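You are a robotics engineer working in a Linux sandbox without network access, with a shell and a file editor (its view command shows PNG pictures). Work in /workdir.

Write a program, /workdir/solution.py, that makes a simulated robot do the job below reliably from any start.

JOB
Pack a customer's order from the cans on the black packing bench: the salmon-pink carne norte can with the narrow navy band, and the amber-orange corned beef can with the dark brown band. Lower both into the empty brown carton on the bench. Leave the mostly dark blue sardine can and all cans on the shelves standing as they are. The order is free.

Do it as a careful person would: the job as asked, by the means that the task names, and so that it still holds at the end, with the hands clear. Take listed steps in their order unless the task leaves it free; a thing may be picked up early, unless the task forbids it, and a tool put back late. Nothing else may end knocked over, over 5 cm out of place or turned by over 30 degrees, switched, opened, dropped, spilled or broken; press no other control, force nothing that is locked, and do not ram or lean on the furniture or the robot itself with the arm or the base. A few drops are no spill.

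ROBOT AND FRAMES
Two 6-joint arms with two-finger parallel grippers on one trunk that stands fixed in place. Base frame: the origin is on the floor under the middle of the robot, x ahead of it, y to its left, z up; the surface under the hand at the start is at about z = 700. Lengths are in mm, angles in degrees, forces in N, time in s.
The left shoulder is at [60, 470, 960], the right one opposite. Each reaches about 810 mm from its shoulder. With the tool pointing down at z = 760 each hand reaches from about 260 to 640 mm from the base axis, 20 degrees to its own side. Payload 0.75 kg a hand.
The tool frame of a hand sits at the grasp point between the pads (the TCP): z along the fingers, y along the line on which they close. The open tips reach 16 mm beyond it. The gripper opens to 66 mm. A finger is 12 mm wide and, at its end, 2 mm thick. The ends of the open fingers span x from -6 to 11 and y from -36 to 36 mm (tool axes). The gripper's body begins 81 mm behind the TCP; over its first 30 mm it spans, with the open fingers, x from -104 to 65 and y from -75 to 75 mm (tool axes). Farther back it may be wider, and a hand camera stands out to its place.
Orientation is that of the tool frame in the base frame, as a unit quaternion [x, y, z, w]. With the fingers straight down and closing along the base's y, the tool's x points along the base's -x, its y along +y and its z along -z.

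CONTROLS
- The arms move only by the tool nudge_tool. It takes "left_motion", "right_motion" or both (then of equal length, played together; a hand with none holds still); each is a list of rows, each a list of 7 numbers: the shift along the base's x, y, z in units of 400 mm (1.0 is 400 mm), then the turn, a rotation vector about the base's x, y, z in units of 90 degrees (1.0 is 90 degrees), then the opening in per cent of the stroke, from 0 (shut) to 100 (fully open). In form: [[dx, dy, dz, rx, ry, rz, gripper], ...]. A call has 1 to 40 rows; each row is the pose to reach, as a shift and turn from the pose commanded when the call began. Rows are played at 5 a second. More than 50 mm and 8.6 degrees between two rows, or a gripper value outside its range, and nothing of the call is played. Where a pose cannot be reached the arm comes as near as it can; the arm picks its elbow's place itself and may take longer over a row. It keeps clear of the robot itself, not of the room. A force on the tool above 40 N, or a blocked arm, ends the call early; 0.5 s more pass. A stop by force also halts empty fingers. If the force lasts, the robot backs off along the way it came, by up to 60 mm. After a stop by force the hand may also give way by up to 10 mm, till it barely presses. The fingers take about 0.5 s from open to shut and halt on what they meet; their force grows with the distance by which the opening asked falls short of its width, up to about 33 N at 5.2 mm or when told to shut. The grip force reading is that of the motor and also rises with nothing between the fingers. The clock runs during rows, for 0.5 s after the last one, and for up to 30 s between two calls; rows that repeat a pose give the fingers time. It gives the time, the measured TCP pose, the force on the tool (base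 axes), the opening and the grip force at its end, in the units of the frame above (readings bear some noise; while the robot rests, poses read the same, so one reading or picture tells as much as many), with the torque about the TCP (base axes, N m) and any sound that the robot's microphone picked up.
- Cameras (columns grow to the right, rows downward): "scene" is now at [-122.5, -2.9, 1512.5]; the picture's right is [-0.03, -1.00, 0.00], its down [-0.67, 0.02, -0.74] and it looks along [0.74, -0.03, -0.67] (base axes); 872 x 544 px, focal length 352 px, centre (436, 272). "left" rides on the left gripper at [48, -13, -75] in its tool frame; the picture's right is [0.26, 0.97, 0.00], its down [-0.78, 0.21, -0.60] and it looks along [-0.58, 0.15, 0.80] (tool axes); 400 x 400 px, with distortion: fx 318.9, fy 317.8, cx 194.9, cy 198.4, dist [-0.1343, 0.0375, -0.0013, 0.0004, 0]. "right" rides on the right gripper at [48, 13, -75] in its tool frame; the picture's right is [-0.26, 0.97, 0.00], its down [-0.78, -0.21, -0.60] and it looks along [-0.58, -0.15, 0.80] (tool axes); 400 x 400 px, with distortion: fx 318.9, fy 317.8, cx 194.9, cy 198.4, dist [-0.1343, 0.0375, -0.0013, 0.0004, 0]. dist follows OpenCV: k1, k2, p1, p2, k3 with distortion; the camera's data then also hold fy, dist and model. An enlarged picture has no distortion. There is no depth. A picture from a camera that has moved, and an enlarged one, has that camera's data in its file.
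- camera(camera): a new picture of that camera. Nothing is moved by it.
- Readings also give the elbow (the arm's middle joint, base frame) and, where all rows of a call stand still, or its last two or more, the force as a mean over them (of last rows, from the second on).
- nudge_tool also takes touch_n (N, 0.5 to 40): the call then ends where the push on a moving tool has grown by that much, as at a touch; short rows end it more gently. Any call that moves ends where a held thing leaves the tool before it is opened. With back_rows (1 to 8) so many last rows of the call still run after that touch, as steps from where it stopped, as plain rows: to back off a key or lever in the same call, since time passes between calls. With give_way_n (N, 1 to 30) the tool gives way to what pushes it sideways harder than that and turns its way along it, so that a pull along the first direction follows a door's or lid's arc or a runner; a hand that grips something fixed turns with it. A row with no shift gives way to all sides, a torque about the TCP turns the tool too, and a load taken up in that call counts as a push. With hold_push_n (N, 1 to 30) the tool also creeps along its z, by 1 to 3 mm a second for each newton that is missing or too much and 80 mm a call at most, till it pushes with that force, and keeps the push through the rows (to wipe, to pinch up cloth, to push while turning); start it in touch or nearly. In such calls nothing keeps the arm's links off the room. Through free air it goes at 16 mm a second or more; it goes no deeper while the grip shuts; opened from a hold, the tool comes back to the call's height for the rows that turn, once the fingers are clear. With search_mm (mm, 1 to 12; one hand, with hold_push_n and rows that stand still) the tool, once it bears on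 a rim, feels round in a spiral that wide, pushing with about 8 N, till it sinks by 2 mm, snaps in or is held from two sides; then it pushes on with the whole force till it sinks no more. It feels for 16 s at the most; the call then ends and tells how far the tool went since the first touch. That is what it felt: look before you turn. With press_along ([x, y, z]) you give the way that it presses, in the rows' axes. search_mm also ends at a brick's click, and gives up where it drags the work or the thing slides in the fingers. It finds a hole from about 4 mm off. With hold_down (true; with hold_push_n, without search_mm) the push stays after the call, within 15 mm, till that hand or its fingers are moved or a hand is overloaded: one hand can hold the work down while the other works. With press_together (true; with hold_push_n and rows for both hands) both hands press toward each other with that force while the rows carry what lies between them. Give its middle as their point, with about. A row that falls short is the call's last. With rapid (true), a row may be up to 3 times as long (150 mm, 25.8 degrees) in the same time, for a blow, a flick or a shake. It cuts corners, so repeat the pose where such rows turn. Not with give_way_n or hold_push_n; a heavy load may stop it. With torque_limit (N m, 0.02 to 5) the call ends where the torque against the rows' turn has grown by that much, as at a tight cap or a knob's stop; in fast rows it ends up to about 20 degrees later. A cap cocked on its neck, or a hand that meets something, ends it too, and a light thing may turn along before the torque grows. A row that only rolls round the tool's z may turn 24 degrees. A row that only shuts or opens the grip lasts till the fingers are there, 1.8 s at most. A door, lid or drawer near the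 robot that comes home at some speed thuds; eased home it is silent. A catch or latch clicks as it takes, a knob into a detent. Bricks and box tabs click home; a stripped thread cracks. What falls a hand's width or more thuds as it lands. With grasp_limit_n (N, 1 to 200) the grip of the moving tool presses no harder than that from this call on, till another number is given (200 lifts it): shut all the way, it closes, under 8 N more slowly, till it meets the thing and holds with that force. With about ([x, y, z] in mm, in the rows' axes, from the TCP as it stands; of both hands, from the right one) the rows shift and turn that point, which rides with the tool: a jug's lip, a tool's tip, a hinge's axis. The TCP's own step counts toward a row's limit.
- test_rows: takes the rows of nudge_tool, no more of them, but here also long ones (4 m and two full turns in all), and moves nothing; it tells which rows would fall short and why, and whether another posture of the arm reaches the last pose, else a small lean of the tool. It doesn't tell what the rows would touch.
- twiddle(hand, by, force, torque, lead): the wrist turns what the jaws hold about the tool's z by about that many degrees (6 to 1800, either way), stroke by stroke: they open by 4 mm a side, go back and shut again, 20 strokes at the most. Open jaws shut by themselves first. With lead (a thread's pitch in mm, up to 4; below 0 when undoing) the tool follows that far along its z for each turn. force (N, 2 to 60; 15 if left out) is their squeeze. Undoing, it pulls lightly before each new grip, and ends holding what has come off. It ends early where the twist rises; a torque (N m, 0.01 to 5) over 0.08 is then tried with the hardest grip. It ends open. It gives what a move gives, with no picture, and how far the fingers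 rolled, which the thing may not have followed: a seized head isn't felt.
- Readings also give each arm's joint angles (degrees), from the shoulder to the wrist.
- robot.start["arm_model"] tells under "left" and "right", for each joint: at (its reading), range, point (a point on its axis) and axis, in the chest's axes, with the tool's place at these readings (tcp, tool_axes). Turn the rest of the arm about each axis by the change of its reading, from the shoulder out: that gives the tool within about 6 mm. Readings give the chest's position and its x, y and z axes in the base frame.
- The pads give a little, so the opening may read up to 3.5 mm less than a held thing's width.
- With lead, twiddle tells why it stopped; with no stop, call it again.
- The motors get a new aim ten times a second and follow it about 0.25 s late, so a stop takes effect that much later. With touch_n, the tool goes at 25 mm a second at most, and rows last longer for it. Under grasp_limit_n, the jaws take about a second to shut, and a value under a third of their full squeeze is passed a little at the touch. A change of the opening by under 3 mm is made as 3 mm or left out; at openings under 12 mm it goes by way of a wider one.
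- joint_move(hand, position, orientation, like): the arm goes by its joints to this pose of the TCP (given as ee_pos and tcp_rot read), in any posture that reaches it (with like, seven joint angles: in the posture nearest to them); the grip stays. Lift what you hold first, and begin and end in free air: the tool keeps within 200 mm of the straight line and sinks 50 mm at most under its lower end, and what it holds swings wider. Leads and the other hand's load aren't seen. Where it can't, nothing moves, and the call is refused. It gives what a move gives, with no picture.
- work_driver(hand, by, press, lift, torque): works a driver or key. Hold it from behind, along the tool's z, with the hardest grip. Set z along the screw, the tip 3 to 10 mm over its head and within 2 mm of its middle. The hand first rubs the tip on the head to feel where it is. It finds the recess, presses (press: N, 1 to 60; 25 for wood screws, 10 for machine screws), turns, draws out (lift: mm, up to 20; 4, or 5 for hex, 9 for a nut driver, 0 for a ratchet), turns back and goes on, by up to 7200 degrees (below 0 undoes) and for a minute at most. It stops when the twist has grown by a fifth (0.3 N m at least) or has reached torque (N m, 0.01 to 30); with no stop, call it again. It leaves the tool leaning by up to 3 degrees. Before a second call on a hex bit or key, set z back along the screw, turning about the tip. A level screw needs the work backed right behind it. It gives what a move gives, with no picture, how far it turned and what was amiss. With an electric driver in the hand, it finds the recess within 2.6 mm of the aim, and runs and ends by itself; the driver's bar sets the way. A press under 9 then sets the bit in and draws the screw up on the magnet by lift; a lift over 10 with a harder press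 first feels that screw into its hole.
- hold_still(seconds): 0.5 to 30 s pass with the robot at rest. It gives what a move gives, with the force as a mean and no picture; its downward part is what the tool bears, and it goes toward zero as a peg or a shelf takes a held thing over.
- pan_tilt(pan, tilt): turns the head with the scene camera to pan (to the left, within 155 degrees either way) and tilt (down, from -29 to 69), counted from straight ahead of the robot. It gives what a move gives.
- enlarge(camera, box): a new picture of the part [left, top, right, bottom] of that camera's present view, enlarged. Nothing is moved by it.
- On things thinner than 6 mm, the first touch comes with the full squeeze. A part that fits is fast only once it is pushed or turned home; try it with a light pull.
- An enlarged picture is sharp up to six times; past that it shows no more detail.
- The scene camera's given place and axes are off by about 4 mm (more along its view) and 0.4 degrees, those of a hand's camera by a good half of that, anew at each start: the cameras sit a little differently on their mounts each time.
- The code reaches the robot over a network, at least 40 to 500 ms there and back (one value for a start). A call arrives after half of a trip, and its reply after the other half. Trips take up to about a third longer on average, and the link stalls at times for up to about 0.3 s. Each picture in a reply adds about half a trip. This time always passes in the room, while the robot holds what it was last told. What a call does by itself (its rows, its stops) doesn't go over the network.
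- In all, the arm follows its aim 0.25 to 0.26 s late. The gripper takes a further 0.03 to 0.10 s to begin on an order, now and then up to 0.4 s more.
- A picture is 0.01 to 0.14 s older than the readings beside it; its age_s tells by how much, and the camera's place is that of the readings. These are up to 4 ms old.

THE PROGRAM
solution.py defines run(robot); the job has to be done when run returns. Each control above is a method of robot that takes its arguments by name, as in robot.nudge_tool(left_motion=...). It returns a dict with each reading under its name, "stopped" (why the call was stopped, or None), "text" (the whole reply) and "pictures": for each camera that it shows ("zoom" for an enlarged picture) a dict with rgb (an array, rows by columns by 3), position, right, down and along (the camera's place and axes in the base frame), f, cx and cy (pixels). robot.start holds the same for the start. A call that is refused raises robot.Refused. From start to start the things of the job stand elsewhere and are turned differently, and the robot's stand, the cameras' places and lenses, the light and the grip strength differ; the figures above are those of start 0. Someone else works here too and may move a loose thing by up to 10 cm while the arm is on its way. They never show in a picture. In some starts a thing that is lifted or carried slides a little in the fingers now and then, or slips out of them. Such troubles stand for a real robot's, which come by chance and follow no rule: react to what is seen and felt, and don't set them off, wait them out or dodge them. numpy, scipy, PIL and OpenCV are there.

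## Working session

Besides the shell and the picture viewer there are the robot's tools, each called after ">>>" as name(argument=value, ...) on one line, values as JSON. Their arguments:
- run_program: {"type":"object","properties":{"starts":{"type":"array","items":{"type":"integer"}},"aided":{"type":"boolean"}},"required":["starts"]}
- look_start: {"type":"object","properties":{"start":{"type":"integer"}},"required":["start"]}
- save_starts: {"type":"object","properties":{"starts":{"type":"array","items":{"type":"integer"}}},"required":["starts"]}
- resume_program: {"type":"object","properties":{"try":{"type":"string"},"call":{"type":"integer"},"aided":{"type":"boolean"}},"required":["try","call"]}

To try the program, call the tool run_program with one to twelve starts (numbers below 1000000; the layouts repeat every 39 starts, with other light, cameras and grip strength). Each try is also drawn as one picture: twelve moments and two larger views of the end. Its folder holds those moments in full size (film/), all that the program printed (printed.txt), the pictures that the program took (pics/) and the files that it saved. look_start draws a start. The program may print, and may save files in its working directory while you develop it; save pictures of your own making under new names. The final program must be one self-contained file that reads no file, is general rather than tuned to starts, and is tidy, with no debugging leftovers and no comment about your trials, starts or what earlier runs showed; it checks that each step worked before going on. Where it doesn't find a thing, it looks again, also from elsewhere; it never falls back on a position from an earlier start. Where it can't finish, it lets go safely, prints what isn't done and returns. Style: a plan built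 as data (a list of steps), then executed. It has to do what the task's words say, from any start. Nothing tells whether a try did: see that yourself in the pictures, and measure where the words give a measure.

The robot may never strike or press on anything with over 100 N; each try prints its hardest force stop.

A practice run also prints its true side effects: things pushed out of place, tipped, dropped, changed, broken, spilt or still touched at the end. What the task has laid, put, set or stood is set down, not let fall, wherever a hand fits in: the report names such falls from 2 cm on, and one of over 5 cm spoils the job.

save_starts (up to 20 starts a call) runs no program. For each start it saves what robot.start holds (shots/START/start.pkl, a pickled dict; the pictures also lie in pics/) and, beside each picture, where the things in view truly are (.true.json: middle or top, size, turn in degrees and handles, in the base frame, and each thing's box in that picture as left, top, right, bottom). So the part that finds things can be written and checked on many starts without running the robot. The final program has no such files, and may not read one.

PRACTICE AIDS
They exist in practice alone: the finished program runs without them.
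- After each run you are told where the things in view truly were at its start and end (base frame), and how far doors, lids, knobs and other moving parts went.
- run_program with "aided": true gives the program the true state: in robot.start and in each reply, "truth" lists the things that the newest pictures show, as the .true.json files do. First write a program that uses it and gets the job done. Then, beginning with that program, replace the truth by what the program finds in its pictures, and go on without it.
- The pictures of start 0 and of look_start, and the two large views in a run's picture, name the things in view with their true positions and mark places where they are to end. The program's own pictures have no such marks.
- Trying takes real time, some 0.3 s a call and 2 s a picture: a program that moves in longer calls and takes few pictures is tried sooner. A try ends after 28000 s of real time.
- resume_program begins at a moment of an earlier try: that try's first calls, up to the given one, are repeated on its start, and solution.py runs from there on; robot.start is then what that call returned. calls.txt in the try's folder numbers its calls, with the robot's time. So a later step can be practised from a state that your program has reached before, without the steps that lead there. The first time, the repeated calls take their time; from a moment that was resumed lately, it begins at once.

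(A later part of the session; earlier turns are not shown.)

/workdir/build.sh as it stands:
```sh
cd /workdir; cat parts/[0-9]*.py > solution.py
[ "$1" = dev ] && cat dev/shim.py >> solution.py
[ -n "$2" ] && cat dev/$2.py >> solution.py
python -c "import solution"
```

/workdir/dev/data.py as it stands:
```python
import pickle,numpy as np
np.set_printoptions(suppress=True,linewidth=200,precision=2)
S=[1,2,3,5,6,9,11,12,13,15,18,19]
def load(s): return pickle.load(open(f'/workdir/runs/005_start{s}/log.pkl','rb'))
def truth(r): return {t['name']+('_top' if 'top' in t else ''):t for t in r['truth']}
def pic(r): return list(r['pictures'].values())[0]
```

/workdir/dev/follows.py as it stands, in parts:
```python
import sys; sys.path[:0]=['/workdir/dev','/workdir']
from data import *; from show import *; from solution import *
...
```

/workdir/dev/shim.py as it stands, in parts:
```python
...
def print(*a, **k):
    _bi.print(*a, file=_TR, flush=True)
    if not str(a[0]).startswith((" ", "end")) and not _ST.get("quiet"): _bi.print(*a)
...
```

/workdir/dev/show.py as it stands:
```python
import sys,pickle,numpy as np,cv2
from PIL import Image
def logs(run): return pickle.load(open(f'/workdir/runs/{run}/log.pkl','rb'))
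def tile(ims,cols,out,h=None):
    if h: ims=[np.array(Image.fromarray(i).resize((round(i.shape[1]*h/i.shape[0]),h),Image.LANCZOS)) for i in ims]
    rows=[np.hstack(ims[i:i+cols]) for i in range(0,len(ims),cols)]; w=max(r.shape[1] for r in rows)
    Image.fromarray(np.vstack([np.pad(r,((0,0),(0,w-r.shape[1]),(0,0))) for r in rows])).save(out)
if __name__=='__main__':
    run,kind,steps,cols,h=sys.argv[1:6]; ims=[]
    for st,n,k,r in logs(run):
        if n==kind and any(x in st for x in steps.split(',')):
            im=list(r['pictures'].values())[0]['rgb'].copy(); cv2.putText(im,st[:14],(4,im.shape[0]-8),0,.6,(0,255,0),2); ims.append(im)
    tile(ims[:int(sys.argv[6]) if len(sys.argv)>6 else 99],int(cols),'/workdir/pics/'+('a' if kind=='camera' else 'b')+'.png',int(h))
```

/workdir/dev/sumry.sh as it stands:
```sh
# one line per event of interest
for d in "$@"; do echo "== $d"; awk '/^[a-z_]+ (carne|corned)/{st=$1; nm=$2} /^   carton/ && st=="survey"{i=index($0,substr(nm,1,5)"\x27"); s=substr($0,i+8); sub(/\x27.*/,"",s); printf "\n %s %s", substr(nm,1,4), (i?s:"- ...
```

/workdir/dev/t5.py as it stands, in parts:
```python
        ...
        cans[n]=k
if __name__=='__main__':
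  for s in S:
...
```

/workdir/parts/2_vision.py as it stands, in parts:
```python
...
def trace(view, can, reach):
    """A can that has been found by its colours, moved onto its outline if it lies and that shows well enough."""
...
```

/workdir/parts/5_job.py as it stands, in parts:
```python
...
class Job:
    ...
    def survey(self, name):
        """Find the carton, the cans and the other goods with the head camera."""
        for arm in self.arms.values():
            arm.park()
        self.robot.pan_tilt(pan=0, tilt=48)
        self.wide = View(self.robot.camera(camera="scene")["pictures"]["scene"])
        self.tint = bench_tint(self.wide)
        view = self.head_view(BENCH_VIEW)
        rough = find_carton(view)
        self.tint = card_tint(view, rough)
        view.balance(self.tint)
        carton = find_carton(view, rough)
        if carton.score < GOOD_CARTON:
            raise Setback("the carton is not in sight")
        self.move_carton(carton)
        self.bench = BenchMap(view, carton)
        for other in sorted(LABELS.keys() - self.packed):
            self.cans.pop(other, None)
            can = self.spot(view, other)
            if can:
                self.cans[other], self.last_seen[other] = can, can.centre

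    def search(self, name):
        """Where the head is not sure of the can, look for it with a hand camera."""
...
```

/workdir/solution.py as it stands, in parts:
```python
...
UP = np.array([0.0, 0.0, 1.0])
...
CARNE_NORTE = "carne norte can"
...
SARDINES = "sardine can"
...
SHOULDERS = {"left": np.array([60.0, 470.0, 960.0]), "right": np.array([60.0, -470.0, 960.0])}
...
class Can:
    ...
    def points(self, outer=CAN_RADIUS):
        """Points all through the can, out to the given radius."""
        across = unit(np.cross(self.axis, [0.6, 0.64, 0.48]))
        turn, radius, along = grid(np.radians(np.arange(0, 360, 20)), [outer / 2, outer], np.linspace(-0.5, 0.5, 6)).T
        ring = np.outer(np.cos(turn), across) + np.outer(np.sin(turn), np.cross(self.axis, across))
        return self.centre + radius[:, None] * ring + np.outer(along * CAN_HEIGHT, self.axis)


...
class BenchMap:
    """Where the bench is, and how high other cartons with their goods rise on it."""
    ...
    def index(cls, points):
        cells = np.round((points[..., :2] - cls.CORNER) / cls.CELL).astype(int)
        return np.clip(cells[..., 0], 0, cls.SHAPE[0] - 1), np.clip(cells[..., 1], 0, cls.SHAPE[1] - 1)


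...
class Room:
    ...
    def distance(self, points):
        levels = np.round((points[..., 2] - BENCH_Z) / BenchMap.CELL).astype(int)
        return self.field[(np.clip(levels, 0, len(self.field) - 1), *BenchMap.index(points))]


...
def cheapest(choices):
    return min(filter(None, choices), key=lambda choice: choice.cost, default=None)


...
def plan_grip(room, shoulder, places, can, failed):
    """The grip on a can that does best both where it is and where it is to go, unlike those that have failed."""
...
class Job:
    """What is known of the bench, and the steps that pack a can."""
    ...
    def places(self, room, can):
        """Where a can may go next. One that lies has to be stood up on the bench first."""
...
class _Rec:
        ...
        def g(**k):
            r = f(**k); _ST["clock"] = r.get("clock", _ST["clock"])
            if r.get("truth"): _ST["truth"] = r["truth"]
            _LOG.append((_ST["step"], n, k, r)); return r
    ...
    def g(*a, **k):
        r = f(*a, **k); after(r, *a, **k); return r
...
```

>>> run_program(starts=[1,3,6,9,11,18], aided=true)

```text
start 1: the program ran to its end; ended at 681 s after 356 calls; force stops 0; side effects: can top on the floor; can top was dropped, not set down; carne norte can was let fall 8 cm into its place; picture: runs/015_start1/film.png
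truly, at the start (base frame, mm): carne norte can middle [618.0, 235.0, 744.0], turned -118.0 degrees; can carton top [486.0, 24.0, 704.0], turned -90.0 degrees; corned beef can middle [580.0, -245.0, 744.0], turned -80.0 degrees; can carton front flap middle [367.0, 16.0, 833.0], turned to 252.0 degrees (shut 0.0, open 130.0); can carton left flap middle [461.0, 212.0, 833.0], turned to 245.0 degrees (shut 0.0, open 130.0); can carton right flap middle [490.0, -167.0, 838.0], turned to 232.0 degrees (shut 0.0, open 130.0); can carton back flap middle [574.0, 44.0, 835.0], turned to 245.0 degrees (shut 0.0, open 130.0); can carton middle [464.0, 10.0, 786.0], turned -90.0 degrees
truly, at the end (base frame, mm): carne norte can middle [659.0, 149.0, 727.0], turned -145.0 degrees; corned beef can middle [457.0, -762.0, 27.0], turned -169.0 degrees
truly, parts that move: can carton front flap turns from 0 (shut) to 130 (open) degrees: 252 at the start, 252 to 252 on the way, 252 at the end; can carton left flap turns from 0 (shut) to 130 (open) degrees: 245 at the start, 245 to 245 on the way, 245 at the end; can carton right flap turns from 0 (shut) to 130 (open) degrees: 232 at the start, 232 to 232 on the way, 232 at the end; can carton back flap turns from 0 (shut) to 130 (open) degrees: 245 at the start, 245 to 245 on the way, 245 at the end; snack carton front flap turns from 0 (shut) to 130 (open) degrees: 250 at the start, 250 to 257.2 on the way, 257.2 at the end; snack carton right flap turns from 0 (shut) to 130 (open) degrees: 184 at the start, 184 to 184 on the way, 184 at the end
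The carne norte can: toppled for practice.
The carne norte can: no hand can get round it.
The carne norte can: no hand can get round it.
The carne norte can: no hand can get round it.
The carne norte can: no hand can get round it.
The carne norte can: it is not in sight.
The carne norte can: no hand can get round it.
The carne norte can: no hand can get round it.
The carne norte can: no hand can get round it.
The carne norte can: no hand can get round it.
The corned beef can: toppled for practice.
The corned beef can: it is not in sight.
The corned beef can: it is not in sight.
The corned beef can: it is not in sight.
The corned beef can: it is not in sight.
The corned beef can: it is not in sight.
The corned beef can: it is not in sight.
The corned beef can: it is not in sight.
The corned beef can: it is not in sight.
The corned beef can: it is not in sight.
The carne norte can: it is still on the bench.
NOT DONE: the carne norte can is not packed.
NOT DONE: the corned beef can is not packed.

start 3: the program ran to its end; ended at 600 s after 291 calls; force stops 0; side effects: none; picture: runs/015_start3/film.png
truly, at the start (base frame, mm): carne norte can middle [633.0, 283.0, 744.0], turned 124.0 degrees; can carton top [486.0, -76.0, 704.0], turned -90.0 degrees; corned beef can middle [648.0, -320.0, 744.0], turned 38.0 degrees; can carton right flap middle [490.0, -267.0, 838.0], turned to 232.0 degrees (shut 0.0, open 130.0); can carton front flap middle [367.0, -84.0, 833.0], turned to 252.0 degrees (shut 0.0, open 130.0); can carton back flap middle [574.0, -56.0, 835.0], turned to 245.0 degrees (shut 0.0, open 130.0); can carton middle [464.0, -90.0, 786.0], turned -90.0 degrees; can carton left flap middle [461.0, 112.0, 833.0], turned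 to 245.0 degrees (shut 0.0, open 130.0)
truly, at the end (base frame, mm): carne norte can middle [466.0, -41.0, 748.0], turned -110.0 degrees; corned beef can middle [551.0, -308.0, 744.0], turned 43.0 degrees
truly, parts that move: can carton right flap turns from 0 (shut) to 130 (open) degrees: 232 at the start, 232 to 232 on the way, 232 at the end; can carton front flap turns from 0 (shut) to 130 (open) degrees: 252 at the start, 252 to 252 on the way, 252 at the end; can carton back flap turns from 0 (shut) to 130 (open) degrees: 245 at the start, 245 to 245.1 on the way, 245.1 at the end; can carton left flap turns from 0 (shut) to 130 (open) degrees: 245 at the start, 245 to 245 on the way, 245 at the end; snack carton front flap turns from 0 (shut) to 130 (open) degrees: 250 at the start, 250 to 250 on the way, 250 at the end; snack carton left flap turns from 0 (shut) to 130 (open) degrees: 250 at the start, 250 to 250 on the way, 250 at the end; snack carton right flap turns from 0 (shut) to 130 (open) degrees: 184 at the start, 184 to 184 on the way, 184 at the end
The carne norte can: toppled for practice.
The corned beef can: it is no longer where it was.
The corned beef can: it is not in sight.
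The corned beef can: it is not in sight.
The corned beef can: it is not in sight.
The corned beef can: it is not in sight.
The corned beef can: it is not in sight.
The corned beef can: it is not in sight.
The corned beef can: it is not in sight.
The corned beef can: it is not in sight.
The corned beef can: it is not in sight.
The carne norte can stands in the carton.
NOT DONE: the corned beef can is not packed.

start 6: the program ran to its end; ended at 430 s after 324 calls; force stops 0; side effects: none; picture: runs/015_start6/film.png
truly, at the start (base frame, mm): carne norte can middle [538.0, 215.0, 744.0], turned 168.0 degrees; can carton top [386.0, -26.0, 704.0], turned -90.0 degrees; corned beef can middle [534.0, -288.0, 744.0], turned -87.0 degrees; can carton left flap middle [361.0, 162.0, 833.0], turned to 245.0 degrees (shut 0.0, open 130.0); can carton front flap middle [267.0, -34.0, 833.0], turned to 252.0 degrees (shut 0.0, open 130.0); can carton back flap middle [474.0, -6.0, 835.0], turned to 245.0 degrees (shut 0.0, open 130.0); can carton right flap middle [390.0, -217.0, 838.0], turned to 232.0 degrees (shut 0.0, open 130.0); can carton middle [364.0, -40.0, 786.0], turned -90.0 degrees; corn chip bag middle [698.0, 195.0, 887.0], turned 101.0 degrees; snack carton front flap middle [616.0, 293.0, 792.0], turned to 250.0 degrees (shut 0.0, open 130.0); cheese puff bag middle [681.0, 288.0, 877.0], turned -97.0 degrees; corn chip bag middle [696.0, 205.0, 846.0], turned 90.0 degrees
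truly, at the end (base frame, mm): carne norte can middle [386.0, 30.0, 748.0], turned 86.0 degrees; can carton top [387.0, -26.0, 704.0], turned -90.0 degrees; corned beef can middle [395.0, -86.0, 748.0], turned -115.0 degrees
truly, parts that move: can carton left flap turns from 0 (shut) to 130 (open) degrees: 245 at the start, 245 to 245 on the way, 245 at the end; can carton front flap turns from 0 (shut) to 130 (open) degrees: 252 at the start, 252 to 252 on the way, 252 at the end; can carton back flap turns from 0 (shut) to 130 (open) degrees: 245 at the start, 245 to 245 on the way, 245 at the end; can carton right flap turns from 0 (shut) to 130 (open) degrees: 232 at the start, 232 to 232 on the way, 232 at the end; snack carton front flap turns from 0 (shut) to 130 (open) degrees: 250 at the start, 250 to 250 on the way, 250 at the end; snack carton right flap turns from 0 (shut) to 130 (open) degrees: 184 at the start, 184 to 184 on the way, 184 at the end
The carne norte can: toppled for practice.
The carne norte can: it is still on the bench.
The carne norte can: it is still on the bench.
The corned beef can: toppled for practice.
The corned beef can: it is still on the bench.
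The carne norte can stands in the carton.
The corned beef can stands in the carton.

start 9: the program ran to its end; ended at 871 s after 437 calls; force stops 0; side effects: can top on the floor; can top was dropped, not set down; picture: runs/015_start9/film.png
truly, at the start (base frame, mm): carne norte can middle [521.0, 307.0, 744.0], turned 85.0 degrees; can carton top [437.0, 23.0, 704.0], turned -90.0 degrees; corned beef can middle [592.0, -305.0, 744.0], turned -114.0 degrees; can carton front flap middle [317.0, 15.0, 833.0], turned to 252.0 degrees (shut 0.0, open 130.0); can carton left flap middle [411.0, 212.0, 833.0], turned to 245.0 degrees (shut 0.0, open 130.0); can carton back flap middle [524.0, 44.0, 835.0], turned to 245.0 degrees (shut 0.0, open 130.0); can carton right flap middle [440.0, -168.0, 838.0], turned to 232.0 degrees (shut 0.0, open 130.0); can carton middle [414.0, 10.0, 786.0], turned -90.0 degrees
truly, at the end (base frame, mm): carne norte can middle [432.0, 80.0, 748.0], turned 36.0 degrees; corned beef can middle [-102.0, -1105.0, 44.0], turned -142.0 degrees
truly, parts that move: can carton front flap turns from 0 (shut) to 130 (open) degrees: 252 at the start, 252 to 252 on the way, 252 at the end; can carton left flap turns from 0 (shut) to 130 (open) degrees: 245 at the start, 245 to 245 on the way, 245 at the end; can carton back flap turns from 0 (shut) to 130 (open) degrees: 245 at the start, 245 to 245 on the way, 245 at the end; can carton right flap turns from 0 (shut) to 130 (open) degrees: 232 at the start, 232 to 232 on the way, 232 at the end; snack carton front flap turns from 0 (shut) to 130 (open) degrees: 250 at the start, 250 to 250 on the way, 250 at the end; snack carton right flap turns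 from 0 (shut) to 130 (open) degrees: 184 at the start, 184 to 184 on the way, 184 at the end
The carne norte can: toppled for practice.
The carne norte can: it is still on the bench.
The carne norte can: it is still on the bench.
The carne norte can: it has slipped out of the fingers.
The carne norte can: it has slipped out of the fingers.
The corned beef can: toppled for practice.
The corned beef can: it has slipped out of the fingers.
The corned beef can: it is not in sight.
The corned beef can: it is not in sight.
The corned beef can: it is not in sight.
The corned beef can: it is not in sight.
The corned beef can: it is not in sight.
The corned beef can: it is not in sight.
The corned beef can: it is not in sight.
The corned beef can: it is not in sight.
The carne norte can stands in the carton.
NOT DONE: the corned beef can is not packed.

start 11: the program ran to its end; ended at 467 s after 342 calls; force stops 0; side effects: can top was dropped, not set down; carne norte can was let fall 9 cm into its place; picture: runs/015_start11/film.png
truly, at the start (base frame, mm): carne norte can middle [547.0, 136.0, 744.0], turned 49.0 degrees; can carton top [386.0, -77.0, 704.0], turned -90.0 degrees; corned beef can middle [477.0, -420.0, 744.0], turned 24.0 degrees; can carton left flap middle [361.0, 112.0, 833.0], turned to 245.0 degrees (shut 0.0, open 130.0); can carton front flap middle [267.0, -85.0, 833.0], turned to 252.0 degrees (shut 0.0, open 130.0); can carton right flap middle [390.0, -268.0, 838.0], turned to 232.0 degrees (shut 0.0, open 130.0); can carton back flap middle [474.0, -56.0, 835.0], turned to 245.0 degrees (shut 0.0, open 130.0); can carton middle [364.0, -90.0, 786.0], turned -90.0 degrees
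truly, at the end (base frame, mm): carne norte can middle [391.0, 169.0, 727.0], turned -103.0 degrees; corned beef can middle [392.0, -15.0, 748.0], turned 146.0 degrees
truly, parts that move: can carton left flap turns from 0 (shut) to 130 (open) degrees: 245 at the start, 245 to 245 on the way, 245 at the end; can carton front flap turns from 0 (shut) to 130 (open) degrees: 252 at the start, 252 to 252 on the way, 252 at the end; can carton right flap turns from 0 (shut) to 130 (open) degrees: 232 at the start, 232 to 232 on the way, 232 at the end; can carton back flap turns from 0 (shut) to 130 (open) degrees: 245 at the start, 245 to 245 on the way, 245 at the end; snack carton front flap turns from 0 (shut) to 130 (open) degrees: 250 at the start, 250 to 250 on the way, 250 at the end; snack carton right flap turns from 0 (shut) to 130 (open) degrees: 184 at the start, 184 to 184 on the way, 184 at the end
The carne norte can: toppled for practice.
The carne norte can: it is no longer where it was.
The carne norte can: it has slipped out of the fingers.
The carne norte can: no hand can get round it.
The carne norte can: no hand can get round it.
The carne norte can: no hand can get round it.
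The carne norte can: no hand can get round it.
The carne norte can: no hand can get round it.
The carne norte can: no hand can get round it.
The carne norte can: no hand can get round it.
The corned beef can: toppled for practice.
The corned beef can: it is still on the bench.
The corned beef can: it has slipped out of the fingers.
The corned beef can: it is still on the bench.
The carne norte can: it is still on the bench.
NOT DONE: the carne norte can is not packed.
The corned beef can stands in the carton.

start 18: the program ran to its end; ended at 593 s after 363 calls; force stops 0; side effects: none; picture: runs/015_start18/film.png
truly, at the start (base frame, mm): carne norte can middle [464.0, 353.0, 744.0], turned 19.0 degrees; can carton top [387.0, 23.0, 704.0], turned -90.0 degrees; corned beef can middle [621.0, -255.0, 744.0], turned -160.0 degrees; can carton front flap middle [267.0, 15.0, 833.0], turned to 252.0 degrees (shut 0.0, open 130.0); can carton right flap middle [390.0, -168.0, 838.0], turned to 232.0 degrees (shut 0.0, open 130.0); can carton left flap middle [361.0, 212.0, 833.0], turned to 245.0 degrees (shut 0.0, open 130.0); can carton back flap middle [474.0, 44.0, 835.0], turned to 245.0 degrees (shut 0.0, open 130.0); can carton middle [364.0, 10.0, 786.0], turned -90.0 degrees
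truly, at the end (base frame, mm): carne norte can middle [388.0, 78.0, 748.0], turned 8.0 degrees; can carton top [387.0, 23.0, 704.0], turned -90.0 degrees; corned beef can middle [408.0, -39.0, 748.0], turned -95.0 degrees; tomato sardine can middle [500.0, 480.0, 744.0], turned -90.0 degrees
truly, parts that move: can carton front flap turns from 0 (shut) to 130 (open) degrees: 252 at the start, 252 to 252 on the way, 252 at the end; can carton right flap turns from 0 (shut) to 130 (open) degrees: 232 at the start, 232 to 232 on the way, 232 at the end; can carton left flap turns from 0 (shut) to 130 (open) degrees: 245 at the start, 245 to 245 on the way, 245 at the end; can carton back flap turns from 0 (shut) to 130 (open) degrees: 245 at the start, 245 to 245 on the way, 245 at the end; snack carton front flap turns from 0 (shut) to 130 (open) degrees: 250 at the start, 250 to 250 on the way, 250 at the end; snack carton left flap turns from 0 (shut) to 130 (open) degrees: 250 at the start, 250 to 250 on the way, 250 at the end; snack carton right flap turns from 0 (shut) to 130 (open) degrees: 184 at the start, 184 to 184 on the way, 184 at the end
The carne norte can: toppled for practice.
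The carne norte can: it is no longer where it was.
The carne norte can: it is still on the bench.
The carne norte can: it is still on the bench.
The corned beef can: toppled for practice.
The corned beef can: it is still on the bench.
The corned beef can: it is still on the bench.
The carne norte can stands in the carton.
The corned beef can stands in the carton.
```

```bash
cd /workdir; cat > dev/sumry.py <<'EOF'
import sys,re
for d in sys.argv[1:]:
    print('==',d); out=[]; cur=''; st=nm=''
    for l in open(f'/workdir/runs/{d}/trace.txt'):
        m=re.match(r'([a-z_]+) (carne|corned)',l)
        if m: st,nm=m.groups()
        if l.startswith('   carton') and st=='survey':
            out.append(cur); c=[float(x) for x in re.match(r'\s+carton \[(.*?)\]',l).group(1).split()]
            m=re.search(nm[:5]+r"': '\[(.*?)\](.*?)'",l); cur=' '+nm[:4]+(' rel(%.0f,%.0f)%s'%(float(m.group(1).split()[0])-c[0],float(m.group(1).split()[1])-c[1],m.group(2)) if m else ' -')
        if l.startswith('   carton') and st=='search':
            m2=re.search(nm[:5]+r"': '\[(.*?)\](.*?)'",l)
            s=' rel(%.0f,%.0f)%s'%(float(m2.group(1).split()[0])-c[0],float(m2.group(1).split()[1])-c[1],m2.group(2))
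            if s not in cur: cur+=' search'+s
        if l.startswith('   grip ['): cur+=' |'+l.split(']')[1].rstrip()
        if l.startswith('   setdown ['): cur+=' >>'+re.sub(r'cost.*rel','',l.split(']',1)[1].rstrip())
        if l.startswith('The') and 'stands in the carton' not in l: cur+=' !%s:%s'%(st,l.split(':')[1].rstrip()[:26])
    out.append(cur); last=None;n=0
    for o in out[1:]:
        if o!=last: print(o)
        last=o
EOF
rm dev/sumry.sh; python dev/sumry.py 015_start{1,3,6,9,11,18}; grep -h -B3 "left the tool" runs/015_start{9,11}/trace.txt | grep -v "^   lid\|^--" | cut -c1-125
```

```text
== 015_start1
 carn rel(131,213) 0.30 search rel(131,214) 0.31 | az-117 l15 r10 clr 13 cost 100 !grasp: toppled for practice.
 carn - search rel(166,150) lying -55 0.25 | az-55 l35 r-12 clr 0 cost 382 !choose_grip: no hand can get round it.
 carn - search rel(168,149) lying -54 0.24 | az-54 l35 r-12 clr 0 cost 374 !choose_grip: no hand can get round it.
 carn - search rel(168,148) lying -52 0.24 | az-52 l35 r-12 clr 0 cost 377 !choose_grip: no hand can get round it.
 carn - search rel(168,149) lying -52 0.24 | az-52 l35 r-12 clr 0 cost 375 !choose_grip: no hand can get round it.
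 carn - !search: it is not in sight.
 carn - search rel(166,149) lying -52 0.24 | az-52 l35 r-12 clr 0 cost 373 !choose_grip: no hand can get round it.
 carn - search rel(167,149) lying -52 0.24 | az-52 l35 r-6 clr 0 cost 373 !choose_grip: no hand can get round it.
 carn - search rel(164,150) lying -52 0.26 | az-52 l35 r-12 clr 0 cost 370 !choose_grip: no hand can get round it.
 carn - search rel(158,155) lying -52 0.24 | az-52 l35 r-18 clr 0 cost 365 !choose_grip: no hand can get round it.
 corn rel(93,-265) 0.58 | az70 l20 r0 clr 25 cost 35 !grasp: toppled for practice.
 corn - !search: it is not in sight.
 corn - !search: it is not in sight. !search: it is still on the bench.
== 015_start3
 carn rel(148,364) 0.62 | az-45 l25 r0 clr 25 cost 45 !grasp: toppled for practice.
 carn rel(48,283) 0.40 | az-65 l25 r0 clr 32 cost 47 >> az-45 l25 r1 clr 12  [17.3 44.5]
 corn rel(170,-244) 0.64 | az10 l20 r-0 clr 29 cost 18 !line_up: it is no longer where it 
 corn rel(79,65) lying 37 0.37 !search: it is not in sight.
 corn rel(56,58) lying -134 0.38 !search: it is not in sight.
 corn rel(74,72) lying 46 0.37 !search: it is not in sight.
 corn rel(76,70) lying 43 0.36 !search: it is not in sight.
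 corn rel(74,72) lying 46 0.37 !search: it is not in sight.
 corn rel(74,72) lying 46 0.36 !search: it is not in sight.
== 015_start6
 carn rel(150,243) 0.72 | az-55 l15 r0 clr 20 cost 17 !grasp: toppled for practice.
 carn rel(70,286) lying 156 0.61 | az-24 l0 r-12 clr 20 cost 179 >> az-109 l-0 r-0 clr 25  [ -5.3 335.6] !inspect: it is still on the bench.
 carn rel(3,337) lying 69 0.51 | az-111 l40 r-6 clr 17 cost 120 >> az-30 l-50 r-0 clr 30  [  3.4 361.7] !inspect: it is still on the bench.
 carn rel(-2,360) 0.69 | az40 l15 r0 clr 32 cost 25 >> az-35 l15 r0 clr 20  [-3.5 60. ]
 corn rel(145,-258) 0.52 | az45 l15 r-0 clr 31 cost 21 !grasp: toppled for practice.
 corn rel(88,-377) lying -48 0.37 | az-48 l-45 r0 clr 22 cost 105 >> az-63 l46 r-0 clr 32  [ 213.5 -302.3] !inspect: it is still on the bench.
 corn rel(197,-266) 0.54 | az15 l15 r-0 clr 32 cost 19 >> az-0 l12 r0 clr 20  [ 11.5 -60.1]
== 015_start9
 carn rel(86,287) 0.72 | az-55 l15 r0 clr 28 cost 14 !grasp: toppled for practice.
 carn rel(76,333) lying 17 0.67 | az17 l-5 r0 clr 28 cost 142 >> az-28 l-5 r0 clr 27  [ 25.9 357.5] !inspect: it is still on the bench.
 carn rel(24,358) lying -22 0.48 | az-22 l-35 r0 clr 24 cost 111 >> az-127 l56 r-0 clr 29  [ 48.8 283.5] !inspect: it is still on the bench.
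 carn rel(50,281) 0.70 | az-65 l15 r0 clr 29 cost 16 !lift: it has slipped out of the
 carn rel(36,282) 0.69 | az-65 l15 r0 clr 31 cost 18 !lift: it has slipped out of the
 carn rel(24,285) 0.69 | az-70 l15 r-0 clr 32 cost 18 >> az-35 l13 r-1 clr 20  [-3.6 60. ]
 corn rel(155,-328) 0.43 | az20 l15 r-0 clr 32 cost 20 !grasp: toppled for practice.
 corn rel(133,-338) 0.38 | az0 l15 r0 clr 32 cost 18 !lift: it has slipped out of the
 corn rel(94,62) lying -2 0.23 !search: it is not in sight.
 corn - !search: it is not in sight.
 corn rel(94,63) lying -2 0.22 !search: it is not in sight.
 corn - !search: it is not in sight.
 corn rel(94,61) lying -2 0.22 !search: it is not in sight.
 corn - !search: it is not in sight.
== 015_start11
 carn rel(160,214) 0.45 | az-70 l30 r0 clr 14 cost 42 !grasp: toppled for practice.
 carn rel(78,285) lying 141 0.61 | az-39 l-5 r-6 clr 23 cost 170 !line_up: it is no longer where it 
 carn rel(150,227) lying 141 0.50 | az-39 l35 r-18 clr 9 cost 184 >> az4 l-53 r-0 clr 20  [ -0.5 327.2] !carry: it has slipped out of the
 carn rel(5,247) lying 167 0.59 | az-13 l-5 r-18 clr 0 cost 293 !choose_grip: no hand can get round it.
 carn rel(5,248) lying 167 0.59 | az-13 l-5 r-18 clr 0 cost 293 !choose_grip: no hand can get round it.
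 carn rel(6,248) lying 167 0.59 | az-13 l-5 r-18 clr 0 cost 293 !choose_grip: no hand can get round it.
 carn rel(6,248) lying 167 0.59 | az-13 l-15 r-24 clr 0 cost 293 !choose_grip: no hand can get round it.
 carn rel(5,247) lying 167 0.59 | az-13 l-5 r-18 clr 0 cost 293 !choose_grip: no hand can get round it.
 carn rel(6,248) lying 167 0.59 | az-13 l-5 r-18 clr 0 cost 292 !choose_grip: no hand can get round it.
 carn rel(4,247) lying 167 0.59 | az-13 l-5 r-18 clr 0 cost 294 !choose_grip: no hand can get round it.
 corn rel(94,-344) 0.57 | az-40 l15 r-0 clr 32 cost 18 !grasp: toppled for practice.
 corn rel(167,-347) lying -32 0.42 | az-32 l-5 r0 clr 28 cost 143 >> az13 l-6 r0 clr 27  [  91.8 -322. ] !inspect: it is still on the bench.
 corn rel(82,-307) lying 13 0.47 | az13 l-35 r0 clr 24 cost 113 !lift: it has slipped out of the
 corn rel(73,-308) lying 14 0.47 | az14 l-35 r0 clr 24 cost 111 >> az109 l54 r0 clr 32  [ 147.6 -308.2] !inspect: it is still on the bench.
 corn rel(140,-300) 0.62 | az45 l15 r-0 clr 32 cost 15 >> az25 l14 r1 clr 20  [ 5.  59.9] !inspect: it is still on the bench.
== 015_start18
 carn rel(74,330) 0.63 | az-65 l15 r0 clr 32 cost 20 !grasp: toppled for practice.
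 carn rel(88,344) lying -43 0.42 | az137 l40 r0 clr 23 cost 131 !line_up: it is no longer where it 
 carn rel(84,342) lying -41 0.54 | az-41 l-10 r0 clr 27 cost 143 >> az-46 l-10 r0 clr 27  [ 34.3 367.4] !inspect: it is still on the bench.
 carn rel(34,367) lying -45 0.48 | az-45 l-45 r-0 clr 22 cost 112 >> az-125 l44 r0 clr 32  [ 83.9 266.6] !inspect: it is still on the bench.
 carn rel(78,263) 0.62 | az-80 l15 r0 clr 24 cost 21 >> az-30 l13 r-0 clr 20  [ 0.3 60. ]
 corn rel(234,-276) 0.54 | az20 l15 r-0 clr 32 cost 21 !grasp: toppled for practice.
 corn rel(192,-223) lying 112 0.43 | az112 l0 r-6 clr 22 cost 173 >> az2 l-0 r0 clr 28  [  67.2 -323.3] !inspect: it is still on the bench.
 corn rel(77,-337) lying -1 0.51 | az-1 l-35 r0 clr 24 cost 116 >> az114 l54 r-0 clr 30  [ 151.7 -311.8] !inspect: it is still on the bench.
 corn rel(133,-302) 0.53 | az60 l20 r0 clr 32 cost 18 >> az-0 l18 r2 clr 16  [ 19.7 -60.1]
   fingers 0.0 w 52.3/21 [486. 301. 776.] az-65 l15 r0 [-3.1  1.2  5. ] 
lift carne norte can t288
   t292.1 go [486. 301. 978.] az-65 l15 r0 err [  -7.8    2.5 -142.1] F [-2.8  0.2 -0.7] w 0.0/17  stopped in row 6 (left han
   fingers 0.0 w 52.3/20 [472. 303. 776.] az-65 l15 r-0 [-7.9  2.8  3.7] 
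lift carne norte can t342
   t345.3 go [472. 303. 978.] az-65 l15 r-0 err [  -6.7    0.6 -135.9] F [-3.7  0.7  0.1] w 0.0/17  stopped in row 6 (left ha
   fingers 0.0 w 52.3/21 [ 590. -308.  776.] az20 l15 r-0 [-0.4  0.5  6.6] 
   t486.4 go [ 590. -308.  846.] az20 l15 r-0 err [ -6.   -1.3 -25.3] F [11.   4.   0.9] w 0.0/16  stopped in row 6 (right ha
   fingers 0.0 w 52.5/21 [ 569. -318.  776.] az-0 l16 r-1 [-0.7 -0.1  6.1] 
lift corned beef can t558
   t562.2 go [ 569. -318.  978.] az-0 l16 r-1 err [  -5.1   -2.3 -115. ] F [3.1 2.1 0.9] w 0.0/16  stopped in row 8 (right ha
carry carne norte can t118
   setdown [398. 248. 749.] az4 l-53 r-0 clr 20 cost 81 rel [ -0.5 327.2]
   t120.1 go [526. 174. 838.] az-39 l35 r-18 err [-2.1  1.1 -3.8] F [  2.8  -2.6 -10.8] w 51.9/32  
   t122.9 go [398. 248. 838.] az4 l-53 r-0 err [ 90.7 -51.6  16.7] F [ 0.5 -1.  -0.7] w 0.0/25  stopped in row 7 (left hand):
   fingers 0.0 w 51.9/33 [ 484. -385.  732.] az13 l-35 r-0 [-13.6  -3.1   7.8] 
lift corned beef can t328
   t330.0 go [ 484. -385.  757.] az13 l-35 r-0 err [ -6.8  -2.1 -20.7] F [ 22.4   3.8 -13.3] w 51.9/33  
   t332.0 go [ 477. -387.  801.] az13 l-37 r-0 err [3.8 0.8 3.1] F [14.4  1.9  0.4] w 0.0/25  stopped in row 5 (right hand): 
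```

```bash
cd /workdir; cat > dev/looks.py <<'EOF'
import sys; sys.path[:0]=['/workdir/dev']
from show import *
# run, step prefix, nth survey of that can, count
L=logs(sys.argv[1]); k=[i for i,e in enumerate(L) if e[0].startswith('survey '+sys.argv[2])and e[1]=='pan_tilt'][int(sys.argv[3])]
E=[e for e in L[k:] if e[1] in('enlarge','camera')][1:int(sys.argv[4])+1]; ims=[]
for e in E:
    im=list(e[3]['pictures'].values())[0]['rgb'].copy(); cv2.putText(im,e[0][:6],(4,im.shape[0]-8),0,.9,(0,255,0),2); ims.append(im)
tile(ims,int(sys.argv[5]),'/workdir/pics/'+(sys.argv[6] if len(sys.argv)>6 else 'b')+'.png',240)
EOF
python dev/looks.py 015_start3 corned 1 10 4; awk '/^survey corned/{n++} n==2' runs/015_start3/trace.txt | cut -c1-150
```

```text
survey corned beef can t177
   side score 0.24 d [-15.3 -12.7   0.3] dhead -7 tilt -0.0
   carton [483.5 -71.9] 0.0 1.08 {'carne': '[500.6 -27.5 748. ] 0.88', 'corne': '[562.5  -6.5 726.5] lying 37 0.37', 'sardi': '[609.  387.5 744. ] 0.4
search corned beef can t178
   t187.7 go [271.  78. 943.] az-10 l20 r0 err [-0.6  7.  -2.3] F [-5.8 13.5 -1.4] w 66.0/0  
   t193.2 go [ 290.  620. 1080.] az30 l0 r0 err [-0.2 -7.3  1.4] F [-8.5 -7.3 -9.1] w 66.0/0  
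   t198.4 go [ 553. -293.  943.] az70 l15 r0 err [-4.9 -2.7  1.8] F [-18.8  -4.8  -4.5] w 66.0/0  
   t203.5 go [ 290. -620. 1080.] az-30 l0 r0 err [ 4.1  2.7 -2.8] F [-0.1  1.2 -8.5] w 66.0/0  
   t208.2 go [479. 211. 943.] az-30 l5 r-0 err [ 0.8  4.6 -1. ] F [-16.6  10.7  -2.9] w 66.0/0  
   t212.9 go [ 290.  620. 1080.] az30 l0 r0 err [ 1.8 -2.6 -2.1] F [-2.3 -3.4 -8.6] w 66.0/0  
   t217.2 go [ 524. -302.  943.] az20 l-5 r-0 err [-4.5 -3.1  3.5] F [-19.5  -7.3  -4.3] w 66.0/0  
The corned beef can: it is not in sight.
   fingers 100.0 w 66.0/0 [ 520. -304.  947.] az20 l-4 r-0 [-12.5  -4.1  -1.5] 
   t223.5 go [ 290. -620. 1080.] az-30 l0 r0 err [ 4.1  3.8 -4. ] F [ 1.5  1.3 -9.7] w 66.0/0  
```

View /workdir/pics/b.png

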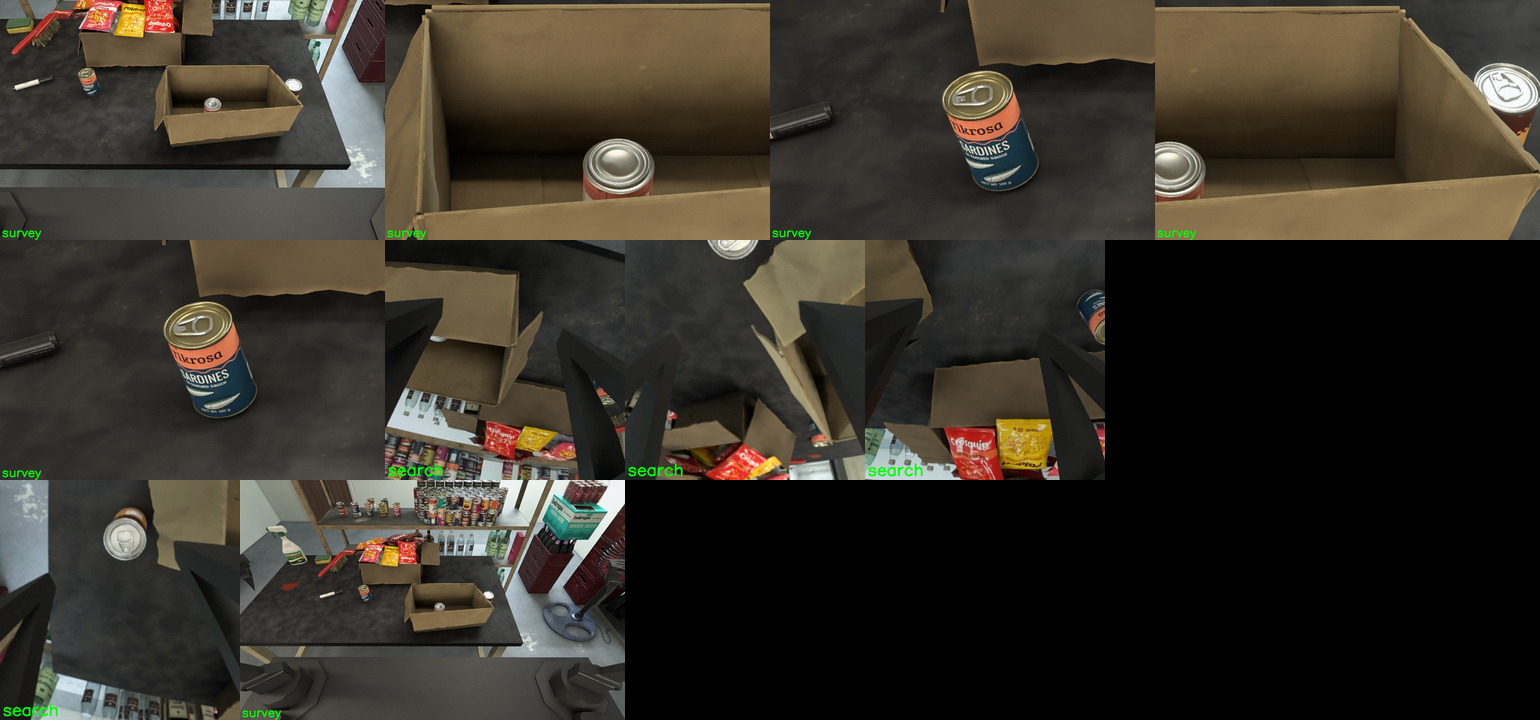

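```bash
cd /workdir; cat > dev/moves.py <<'EOF'
import sys,glob,pickle,os,numpy as np
for d in sorted(glob.glob('/workdir/runs/0*_start*')):
    if not os.path.exists(d+'/log.pkl') or int(os.path.basename(d)[:3])<int(sys.argv[1]): continue
    try: L=pickle.load(open(d+'/log.pkl','rb'))
    except Exception as e: continue
    pos={}; car=None; touched=set(); out=''
    for e in L:
        r=e[3] if len(e)>3 else None
        if not isinstance(r,dict): continue
        for t in r.get('truth') or []:
            if t['name']=='can carton' and 'top' in t and car is None: car=np.array(t['top'][:2])
            if t['name'].endswith(' can') and 'centre' in t and car is not None:
                n=t['name'][:5]; p=np.array(t['centre']); 
                if n in pos and np.linalg.norm(p-pos[n][0])>30 and abs(p[2]-pos[n][0][2])<3 and p[2]<746 and not pos[n][1]:
                    out+=' %s(%.0f,%.0f)->(%.0f,%.0f)%s@%s'%(n[:4],*(pos[n][0][:2]-car),*(p[:2]-car),'' if p[2]>740 else 'L',e[0][:4])
                pos[n]=[p,False]
        for s in('left','right'):
            if r.get(s+'_gripper_force',0)>10 and 45<r.get(s+'_gripper_width',0)<57:
                for n in pos:
                    if np.linalg.norm(pos[n][0]-r[s+'_ee_pos'])<70: pos[n][1]=True
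    if out: print(os.path.basename(d),out)
EOF
python dev/moves.py 5
```

```text
007_start0  carn(114,294)->(56,279)@line
008_start1  carn(132,211)->(65,242)@line
008_start15  carn(170,264)->(150,308)@line
008_start2  carn(89,250)->(142,209)@line
008_start4  carn(81,343)->(52,292)@line
008_start7  carn(106,344)->(45,356)@line
009_start2  carn(89,250)->(160,186)@line
010_start1  corn(94,-269)->(36,-285)@line
010_start11  carn(161,213)->(165,272)@line
010_start12  carn(84,363)->(26,407)@line
010_start3  carn(141,360)->(64,373)@line
010_start6  carn(152,241)->(123,289)@line
010_start7  corn(184,-337)->(226,-308)@line
011_start13  carn(145,232)->(144,314)@line
015_start11  carn(75,283)->(122,247)L@line
015_start3  corn(162,-244)->(103,-237)@line corn(103,-237)->(65,-232)@line
```

```bash
cd /workdir; head -12 dev/t7.py; head -8 dev/t5.py; nproc; sh build.sh; cat > dev/t16.py <<'EOF'
import sys,time; sys.path[:0]=['dev','.']
from data import *; from solution import *
from multiprocessing import Pool
import solution as SOL
def setup(s):
    L=load(s); R=[e[-1] for e in L if isinstance(e[-1],dict)]
    from t7 import setup as su
    return su(s)
def one(a):
    s,name,rel=a; v,c,B=SET[s]; sard=Can(np.r_[c.middle+[114,456],744],UP); k=Can(np.r_[c.middle+rel,744],UP)
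    job=Job.__new__(Job); job.bench,job.carton,job.blocked_places=B,c,[]; job.cans={SARDINES:sard}
    room=job.room(name)
    if room.distance(k.points()).min()<=0 or not B.free[BenchMap.index(k.centre)]: return None
    P=job.places(room,k); g=cheapest([plan_grip(room,sh,P,k,[]) for sh in SHOULDERS.values()])
    return (g.clearance,g.cost) if g else (-1,999)
if __name__=='__main__':
    SET={s:setup(s) for s in (1,13,11)}
    xs=range(250,30,-20); ys=list(range(280,100,-20))+list(range(-140,-260,-20))
    with Pool() as p:
        out={s:p.map(one,[(s,CARNE_NORTE,np.array([x,y])) for x in xs for y in ys]) for s in SET}
    for s in SET:
        print(s,SET[s][1].middle.round()); print('    '+''.join('%7d'%y for y in ys))
        for i,x in enumerate(xs): print('%4d'%x+''.join('%7s'%('.' if r is None else '%d/%d'%r) for r in out[s][i*len(ys):(i+1)*len(ys)]))
EOF
OMP_NUM_THREADS=1 timeout 570 python dev/t16.py
```

```text
import sys,time; sys.path[:0]=['dev','.']
from data import *; from solution import *
def setup(s):
    L=load(s); a=[r for t,r in L if t=='area'][0]
    v=View(pic(a)); v.balance(bench_tint(v)); c=find_carton(v); v.balance(card_tint(v,c)); c=find_carton(v,c); return v,c,BenchMap(v,c)
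if __name__=='__main__':
  rolls=eval(sys.argv[2]); depths=eval(sys.argv[3])
  for s in eval(sys.argv[1]):
    v,c,B=setup(s); sard=Can(np.r_[c.middle+[114,460],744],UP); room=Room(B,c,[sard]); sh=SHOULDERS['left']
    print('start',s,c.middle)
    h,l,r=grid(np.arange(-180,180,7.5),np.arange(0,56,5),rolls).T
    R=hand_frame(h,l)*Rotation.from_euler('x',r[:,None],degrees=True)
import sys,time; sys.path[:0]=['dev','.']
from t7 import *
def desc(p):
    M=p.rotation.as_matrix(); return 'az %4.0f lean %2.0f roll %3.0f'%(heading_of(np.cross(M[:,1],UP)),np.degrees(np.arccos(-M[2,2])),np.degrees(np.arcsin(M[2,1])))
def span(sh,p): return np.linalg.norm(p.position-200*p.rotation.apply([0,0,1])-sh)
def go(s,B,c,cans,n):
        sh=min(SHOULDERS.values(),key=lambda x:np.linalg.norm(x-cans[n].centre))
        t0=time.time(); room=Room(B,c,[k for m,k in cans.items() if m!=n]); P=resting_places(room,sh,B,c); g=plan_grip(room,sh,P,cans[n],[])
2
1 [492.  25.]
        280    260    240    220    200    180    160    140    120   -140   -160   -180   -200   -220   -240
 250      .      .      .      .      .      .      .      . -1/999 -1/999 -1/999 -1/999 -1/999 32/158 32/150
 230      .      .      .      .      .      .      .      .  0/271 -1/999 -1/999 28/157 32/133 32/118 32/104
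 210      .      .      .      .      .      .      .      .  0/209 16/200 14/148 21/117 29/102  32/87  32/75
 190      .      .      .      .      .      .      .  4/142  0/183  8/203 12/152 14/108  21/74  28/56  32/52
 170  32/11  25/14  19/25  12/43   8/71  8/108  4/147  0/176  0/188  0/216  4/180 11/113  16/77  20/53  28/37
 150   32/8  25/10  19/19  16/42  11/77  4/150  0/165  0/177  0/199  0/227  0/189  4/142 11/103  14/63  22/39
 130   28/9  24/19  17/42  15/82  0/134      .      .      .      .  0/241  0/219  0/173  6/137  19/87  20/45
 110  25/14  25/19  20/28  16/70  8/129      .      .      .      .      .      .  0/210  4/143  20/78  26/45
  90  25/14  25/19  21/25      .      .      .      .      .      .      .      .      .      .  16/69  20/46
  70  26/15  25/20  21/23      .      .      .      .      .      .      .      .      .      .      .  28/47
  50  28/14  28/19  20/27      .      .      .      .      .      .      .      .      .      .      .  23/47
13 [440. -30.]
        280    260    240    220    200    180    160    140    120   -140   -160   -180   -200   -220   -240
 250      .      .      .      .      .      .      .      .  0/307  32/61  32/51  32/46  32/42  32/38  32/35
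 230      .      .      .      .      .      .      .      .  0/226  32/44  32/38  32/33  32/28  32/28  32/24
 210      .      .      .      .      .      .      .      .  0/175  24/32  23/29  28/25  32/23  32/23  32/20
 190      .      .      .      .      .      .      .  4/108  4/134  14/45  20/34  21/24  29/18  32/18  32/16
 170  32/13  25/12  20/17  14/27  11/53  13/76  8/107  0/147  0/168  11/78  11/57  16/37  21/23  31/19  30/18
 150  32/13  28/12  21/16  16/29  16/47   8/94  0/151  0/163  0/175  5/122   8/87   8/79  13/45  21/28  23/20
 130  28/12  28/17  24/22  19/50  17/88      .      .      .      .      .  8/138  16/96  14/59  24/31  25/25
 110  29/13  26/18  23/24  16/47  12/90      .      .      .      .      .      .      .  19/53  25/34  26/28
  90  26/14  23/17  25/23      .      .      .      .      .      .      .      .      .      .  23/35  25/30
  70  30/13  23/17  20/23      .      .      .      .      .      .      .      .      .      .      .  24/32
  50  30/14  23/17  20/27      .      .      .      .      .      .      .      .      .      .      .  20/39
11 [392. -80.]
        280    260    240    220    200    180    160    140    120   -140   -160   -180   -200   -220   -240
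 250      .      .      .      .      .      .      .      .      .  32/14  32/13  32/13  32/12  32/10  32/11
 230      .      .      .      .      .      .      .      .      .  32/10  32/11  32/10  32/12  32/10  32/11
 210      .      .      .      .      .      .      .      .      .  32/12  32/10  32/11  32/11  32/11  32/11
 190      .      .      .      .      .      .      .      .  0/141  23/14  26/12  27/12  32/12  32/12  32/12
 170  22/14  28/15  20/19  16/32  11/47  12/61 11/101  4/134  0/163  17/41  23/26  25/19  25/15  31/12  31/12
 150  31/15  26/16  19/20  16/29  16/38  12/82  0/153  0/159  0/170  16/49  23/47  25/36  23/28  23/18  26/14
 130  28/16  26/18  26/20  21/38  20/71      .      .      .      .  16/75  16/63  22/48  25/33  25/27  20/21
 110  30/17  26/18  25/24  20/36  12/85      .      .      .      .      .      .  12/69  21/39  25/29  24/23
  90  28/17  28/18  25/25      .      .      .      .      .      .      .      .      .      .  21/34  25/26
  70  28/18  29/19  25/28      .      .      .      .      .      .      .      .      .      .      .  24/29
  50  28/20  29/20  23/31      .      .      .      .      .      .      .      .      .      .      .  19/37
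```

```bash
cd /workdir; for s in 6 9 11 18; do awk '/^[a-z_]+ (carne|corned)/{st=$1} /^   grip \[/{s=$0; sub(/.*\]/,"",s); sub(/clr.*/,"",s); g=s} /side score/{ if(st=="line_up"&&g!=""){printf "\n%s", g; g=""}; if(st!="survey"&&st!="search"){s=$0; sub(/.*d \[/,"[",s); sub(/tilt.*/,"",s); gsub(/ +/," ",s); printf " %s %s%s", substr(st,1,1),$3,s}}' runs/015_start$s/trace.txt; done; echo; grep -h -A1 "side score" runs/015_start{1,3,6,9,11,18}/trace.txt | awk '/side/{s=$3} /^   carton/{printf "%s ", s}'
```

```text
 az-24 l0 r-12  l 0.89[ 1.4 -4. -4.5] dhead 3  l 0.97[0.1 0.8 0.4] dhead 1  g 0.99[ 0.7 -0.5 -0.3] dhead 0 
 az-111 l40 r-6  l 0.58[-7.5 1.2 -6. ] dhead 5  l 0.68[-1.4 -3.6 -1.8] dhead 1  l 0.61[ 2.4 2.5 -0.2] dhead 0  l 0.67[-0.5 -1.4 0.3] dhead 0  g 0.67[-2.1 2.8 -1.1] dhead 2 
 az-48 l-45 r0  l 0.71[-17.8 21.1 4.8] dhead 2  l 0.75[0.7 0.3 0. ] dhead 0  g 0.67[-4.2 -2.8 1.2] dhead -1 
 az17 l-5 r0  l 0.79[-4. 3.5 3.4] dhead -4  l 0.92[-1.4 0.5 2.4] dhead -1  l 0.85[ 0.1 0.9 -0.2] dhead -0  g 0.76[-0.4 -2.5 -0.3] dhead -0 
 az-22 l-35 r0  l 0.94[ 1.1 5.1 10.3] dhead -10  l 0.93[2.1 1.8 2.4] dhead -2  g 0.82[ 0.3 -0.1 0.2] dhead -1 
 az-39 l-5 r-6  l 0.44[ 24.3 -27.3 0.2] dhead -1 
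 az-39 l35 r-18  l 0.60[-6.5 4.3 -0.9] dhead 1  l 0.60[-0.8 1.1 0.5] dhead 0  g 0.82[-1.4 -3.4 -1.6] dhead -1 
 az-32 l-5 r0  l 0.58[-23.9 13.4 0.9] dhead 0  l 0.79[0.4 1. 2.2] dhead -0  g 0.85[-0.2 -3.1 -0.8] dhead -0 
 az13 l-35 r0  l 0.90[-9.2 7.7 1.6] dhead 1  l 0.92[0.1 0. 0. ] dhead -0  g 0.83[-0.7 -2.1 -0.7] dhead 0 
 az14 l-35 r0  l 0.93[-9.3 7.8 1.4] dhead 1  l 0.96[0.3 0.1 0.3] dhead -0  g 0.83[-0.9 -2.2 -0.9] dhead -0 
 az137 l40 r0  l 0.43[-8.5 -7.4 -1.6] dhead 1 
 az-41 l-10 r0  l 0.79[-7.4 -2.9 2.1] dhead -0  l 0.75[ 0.2 -0.4 -0.2] dhead 0  g 0.72[-0.4 0.5 -1.4] dhead 0 
 az-45 l-45 r-0  l 0.79[-7.4 -3.6 0.8] dhead -1  l 0.78[0.1 0.2 0.5] dhead -0  g 0.78[-0.7 1.1 -1.3] dhead 0 
 az112 l0 r-6  l 0.82[-11.9 -0.7 1.5] dhead 2  l 0.72[ 0.5 -1.4 2.2] dhead 0  g 0.83[-1.8 0.6 -2.8] dhead 1 
 az-1 l-35 r0  l 0.92[-18.5 6. -0.6] dhead 4  l 0.89[-0.1 -0.8 -0.1] dhead 0  g 0.78[-3.7 -1.3 -3.7] dhead 0 
0.10 0.14 0.12 0.17 0.14 0.12 0.11 0.21 0.24 0.17 0.22 0.24 0.18 0.17 0.21 0.25 0.19 0.88 0.71 0.74 0.71 0.79 0.69 0.33 0.35 0.28 0.89 0.58 0.65 0.72 0.64 0.67 0.69 0.71 0.71 0.68 0.75 0.68 0.64 0.68 0.69 0.72 0.69 0.76 0.89 
```

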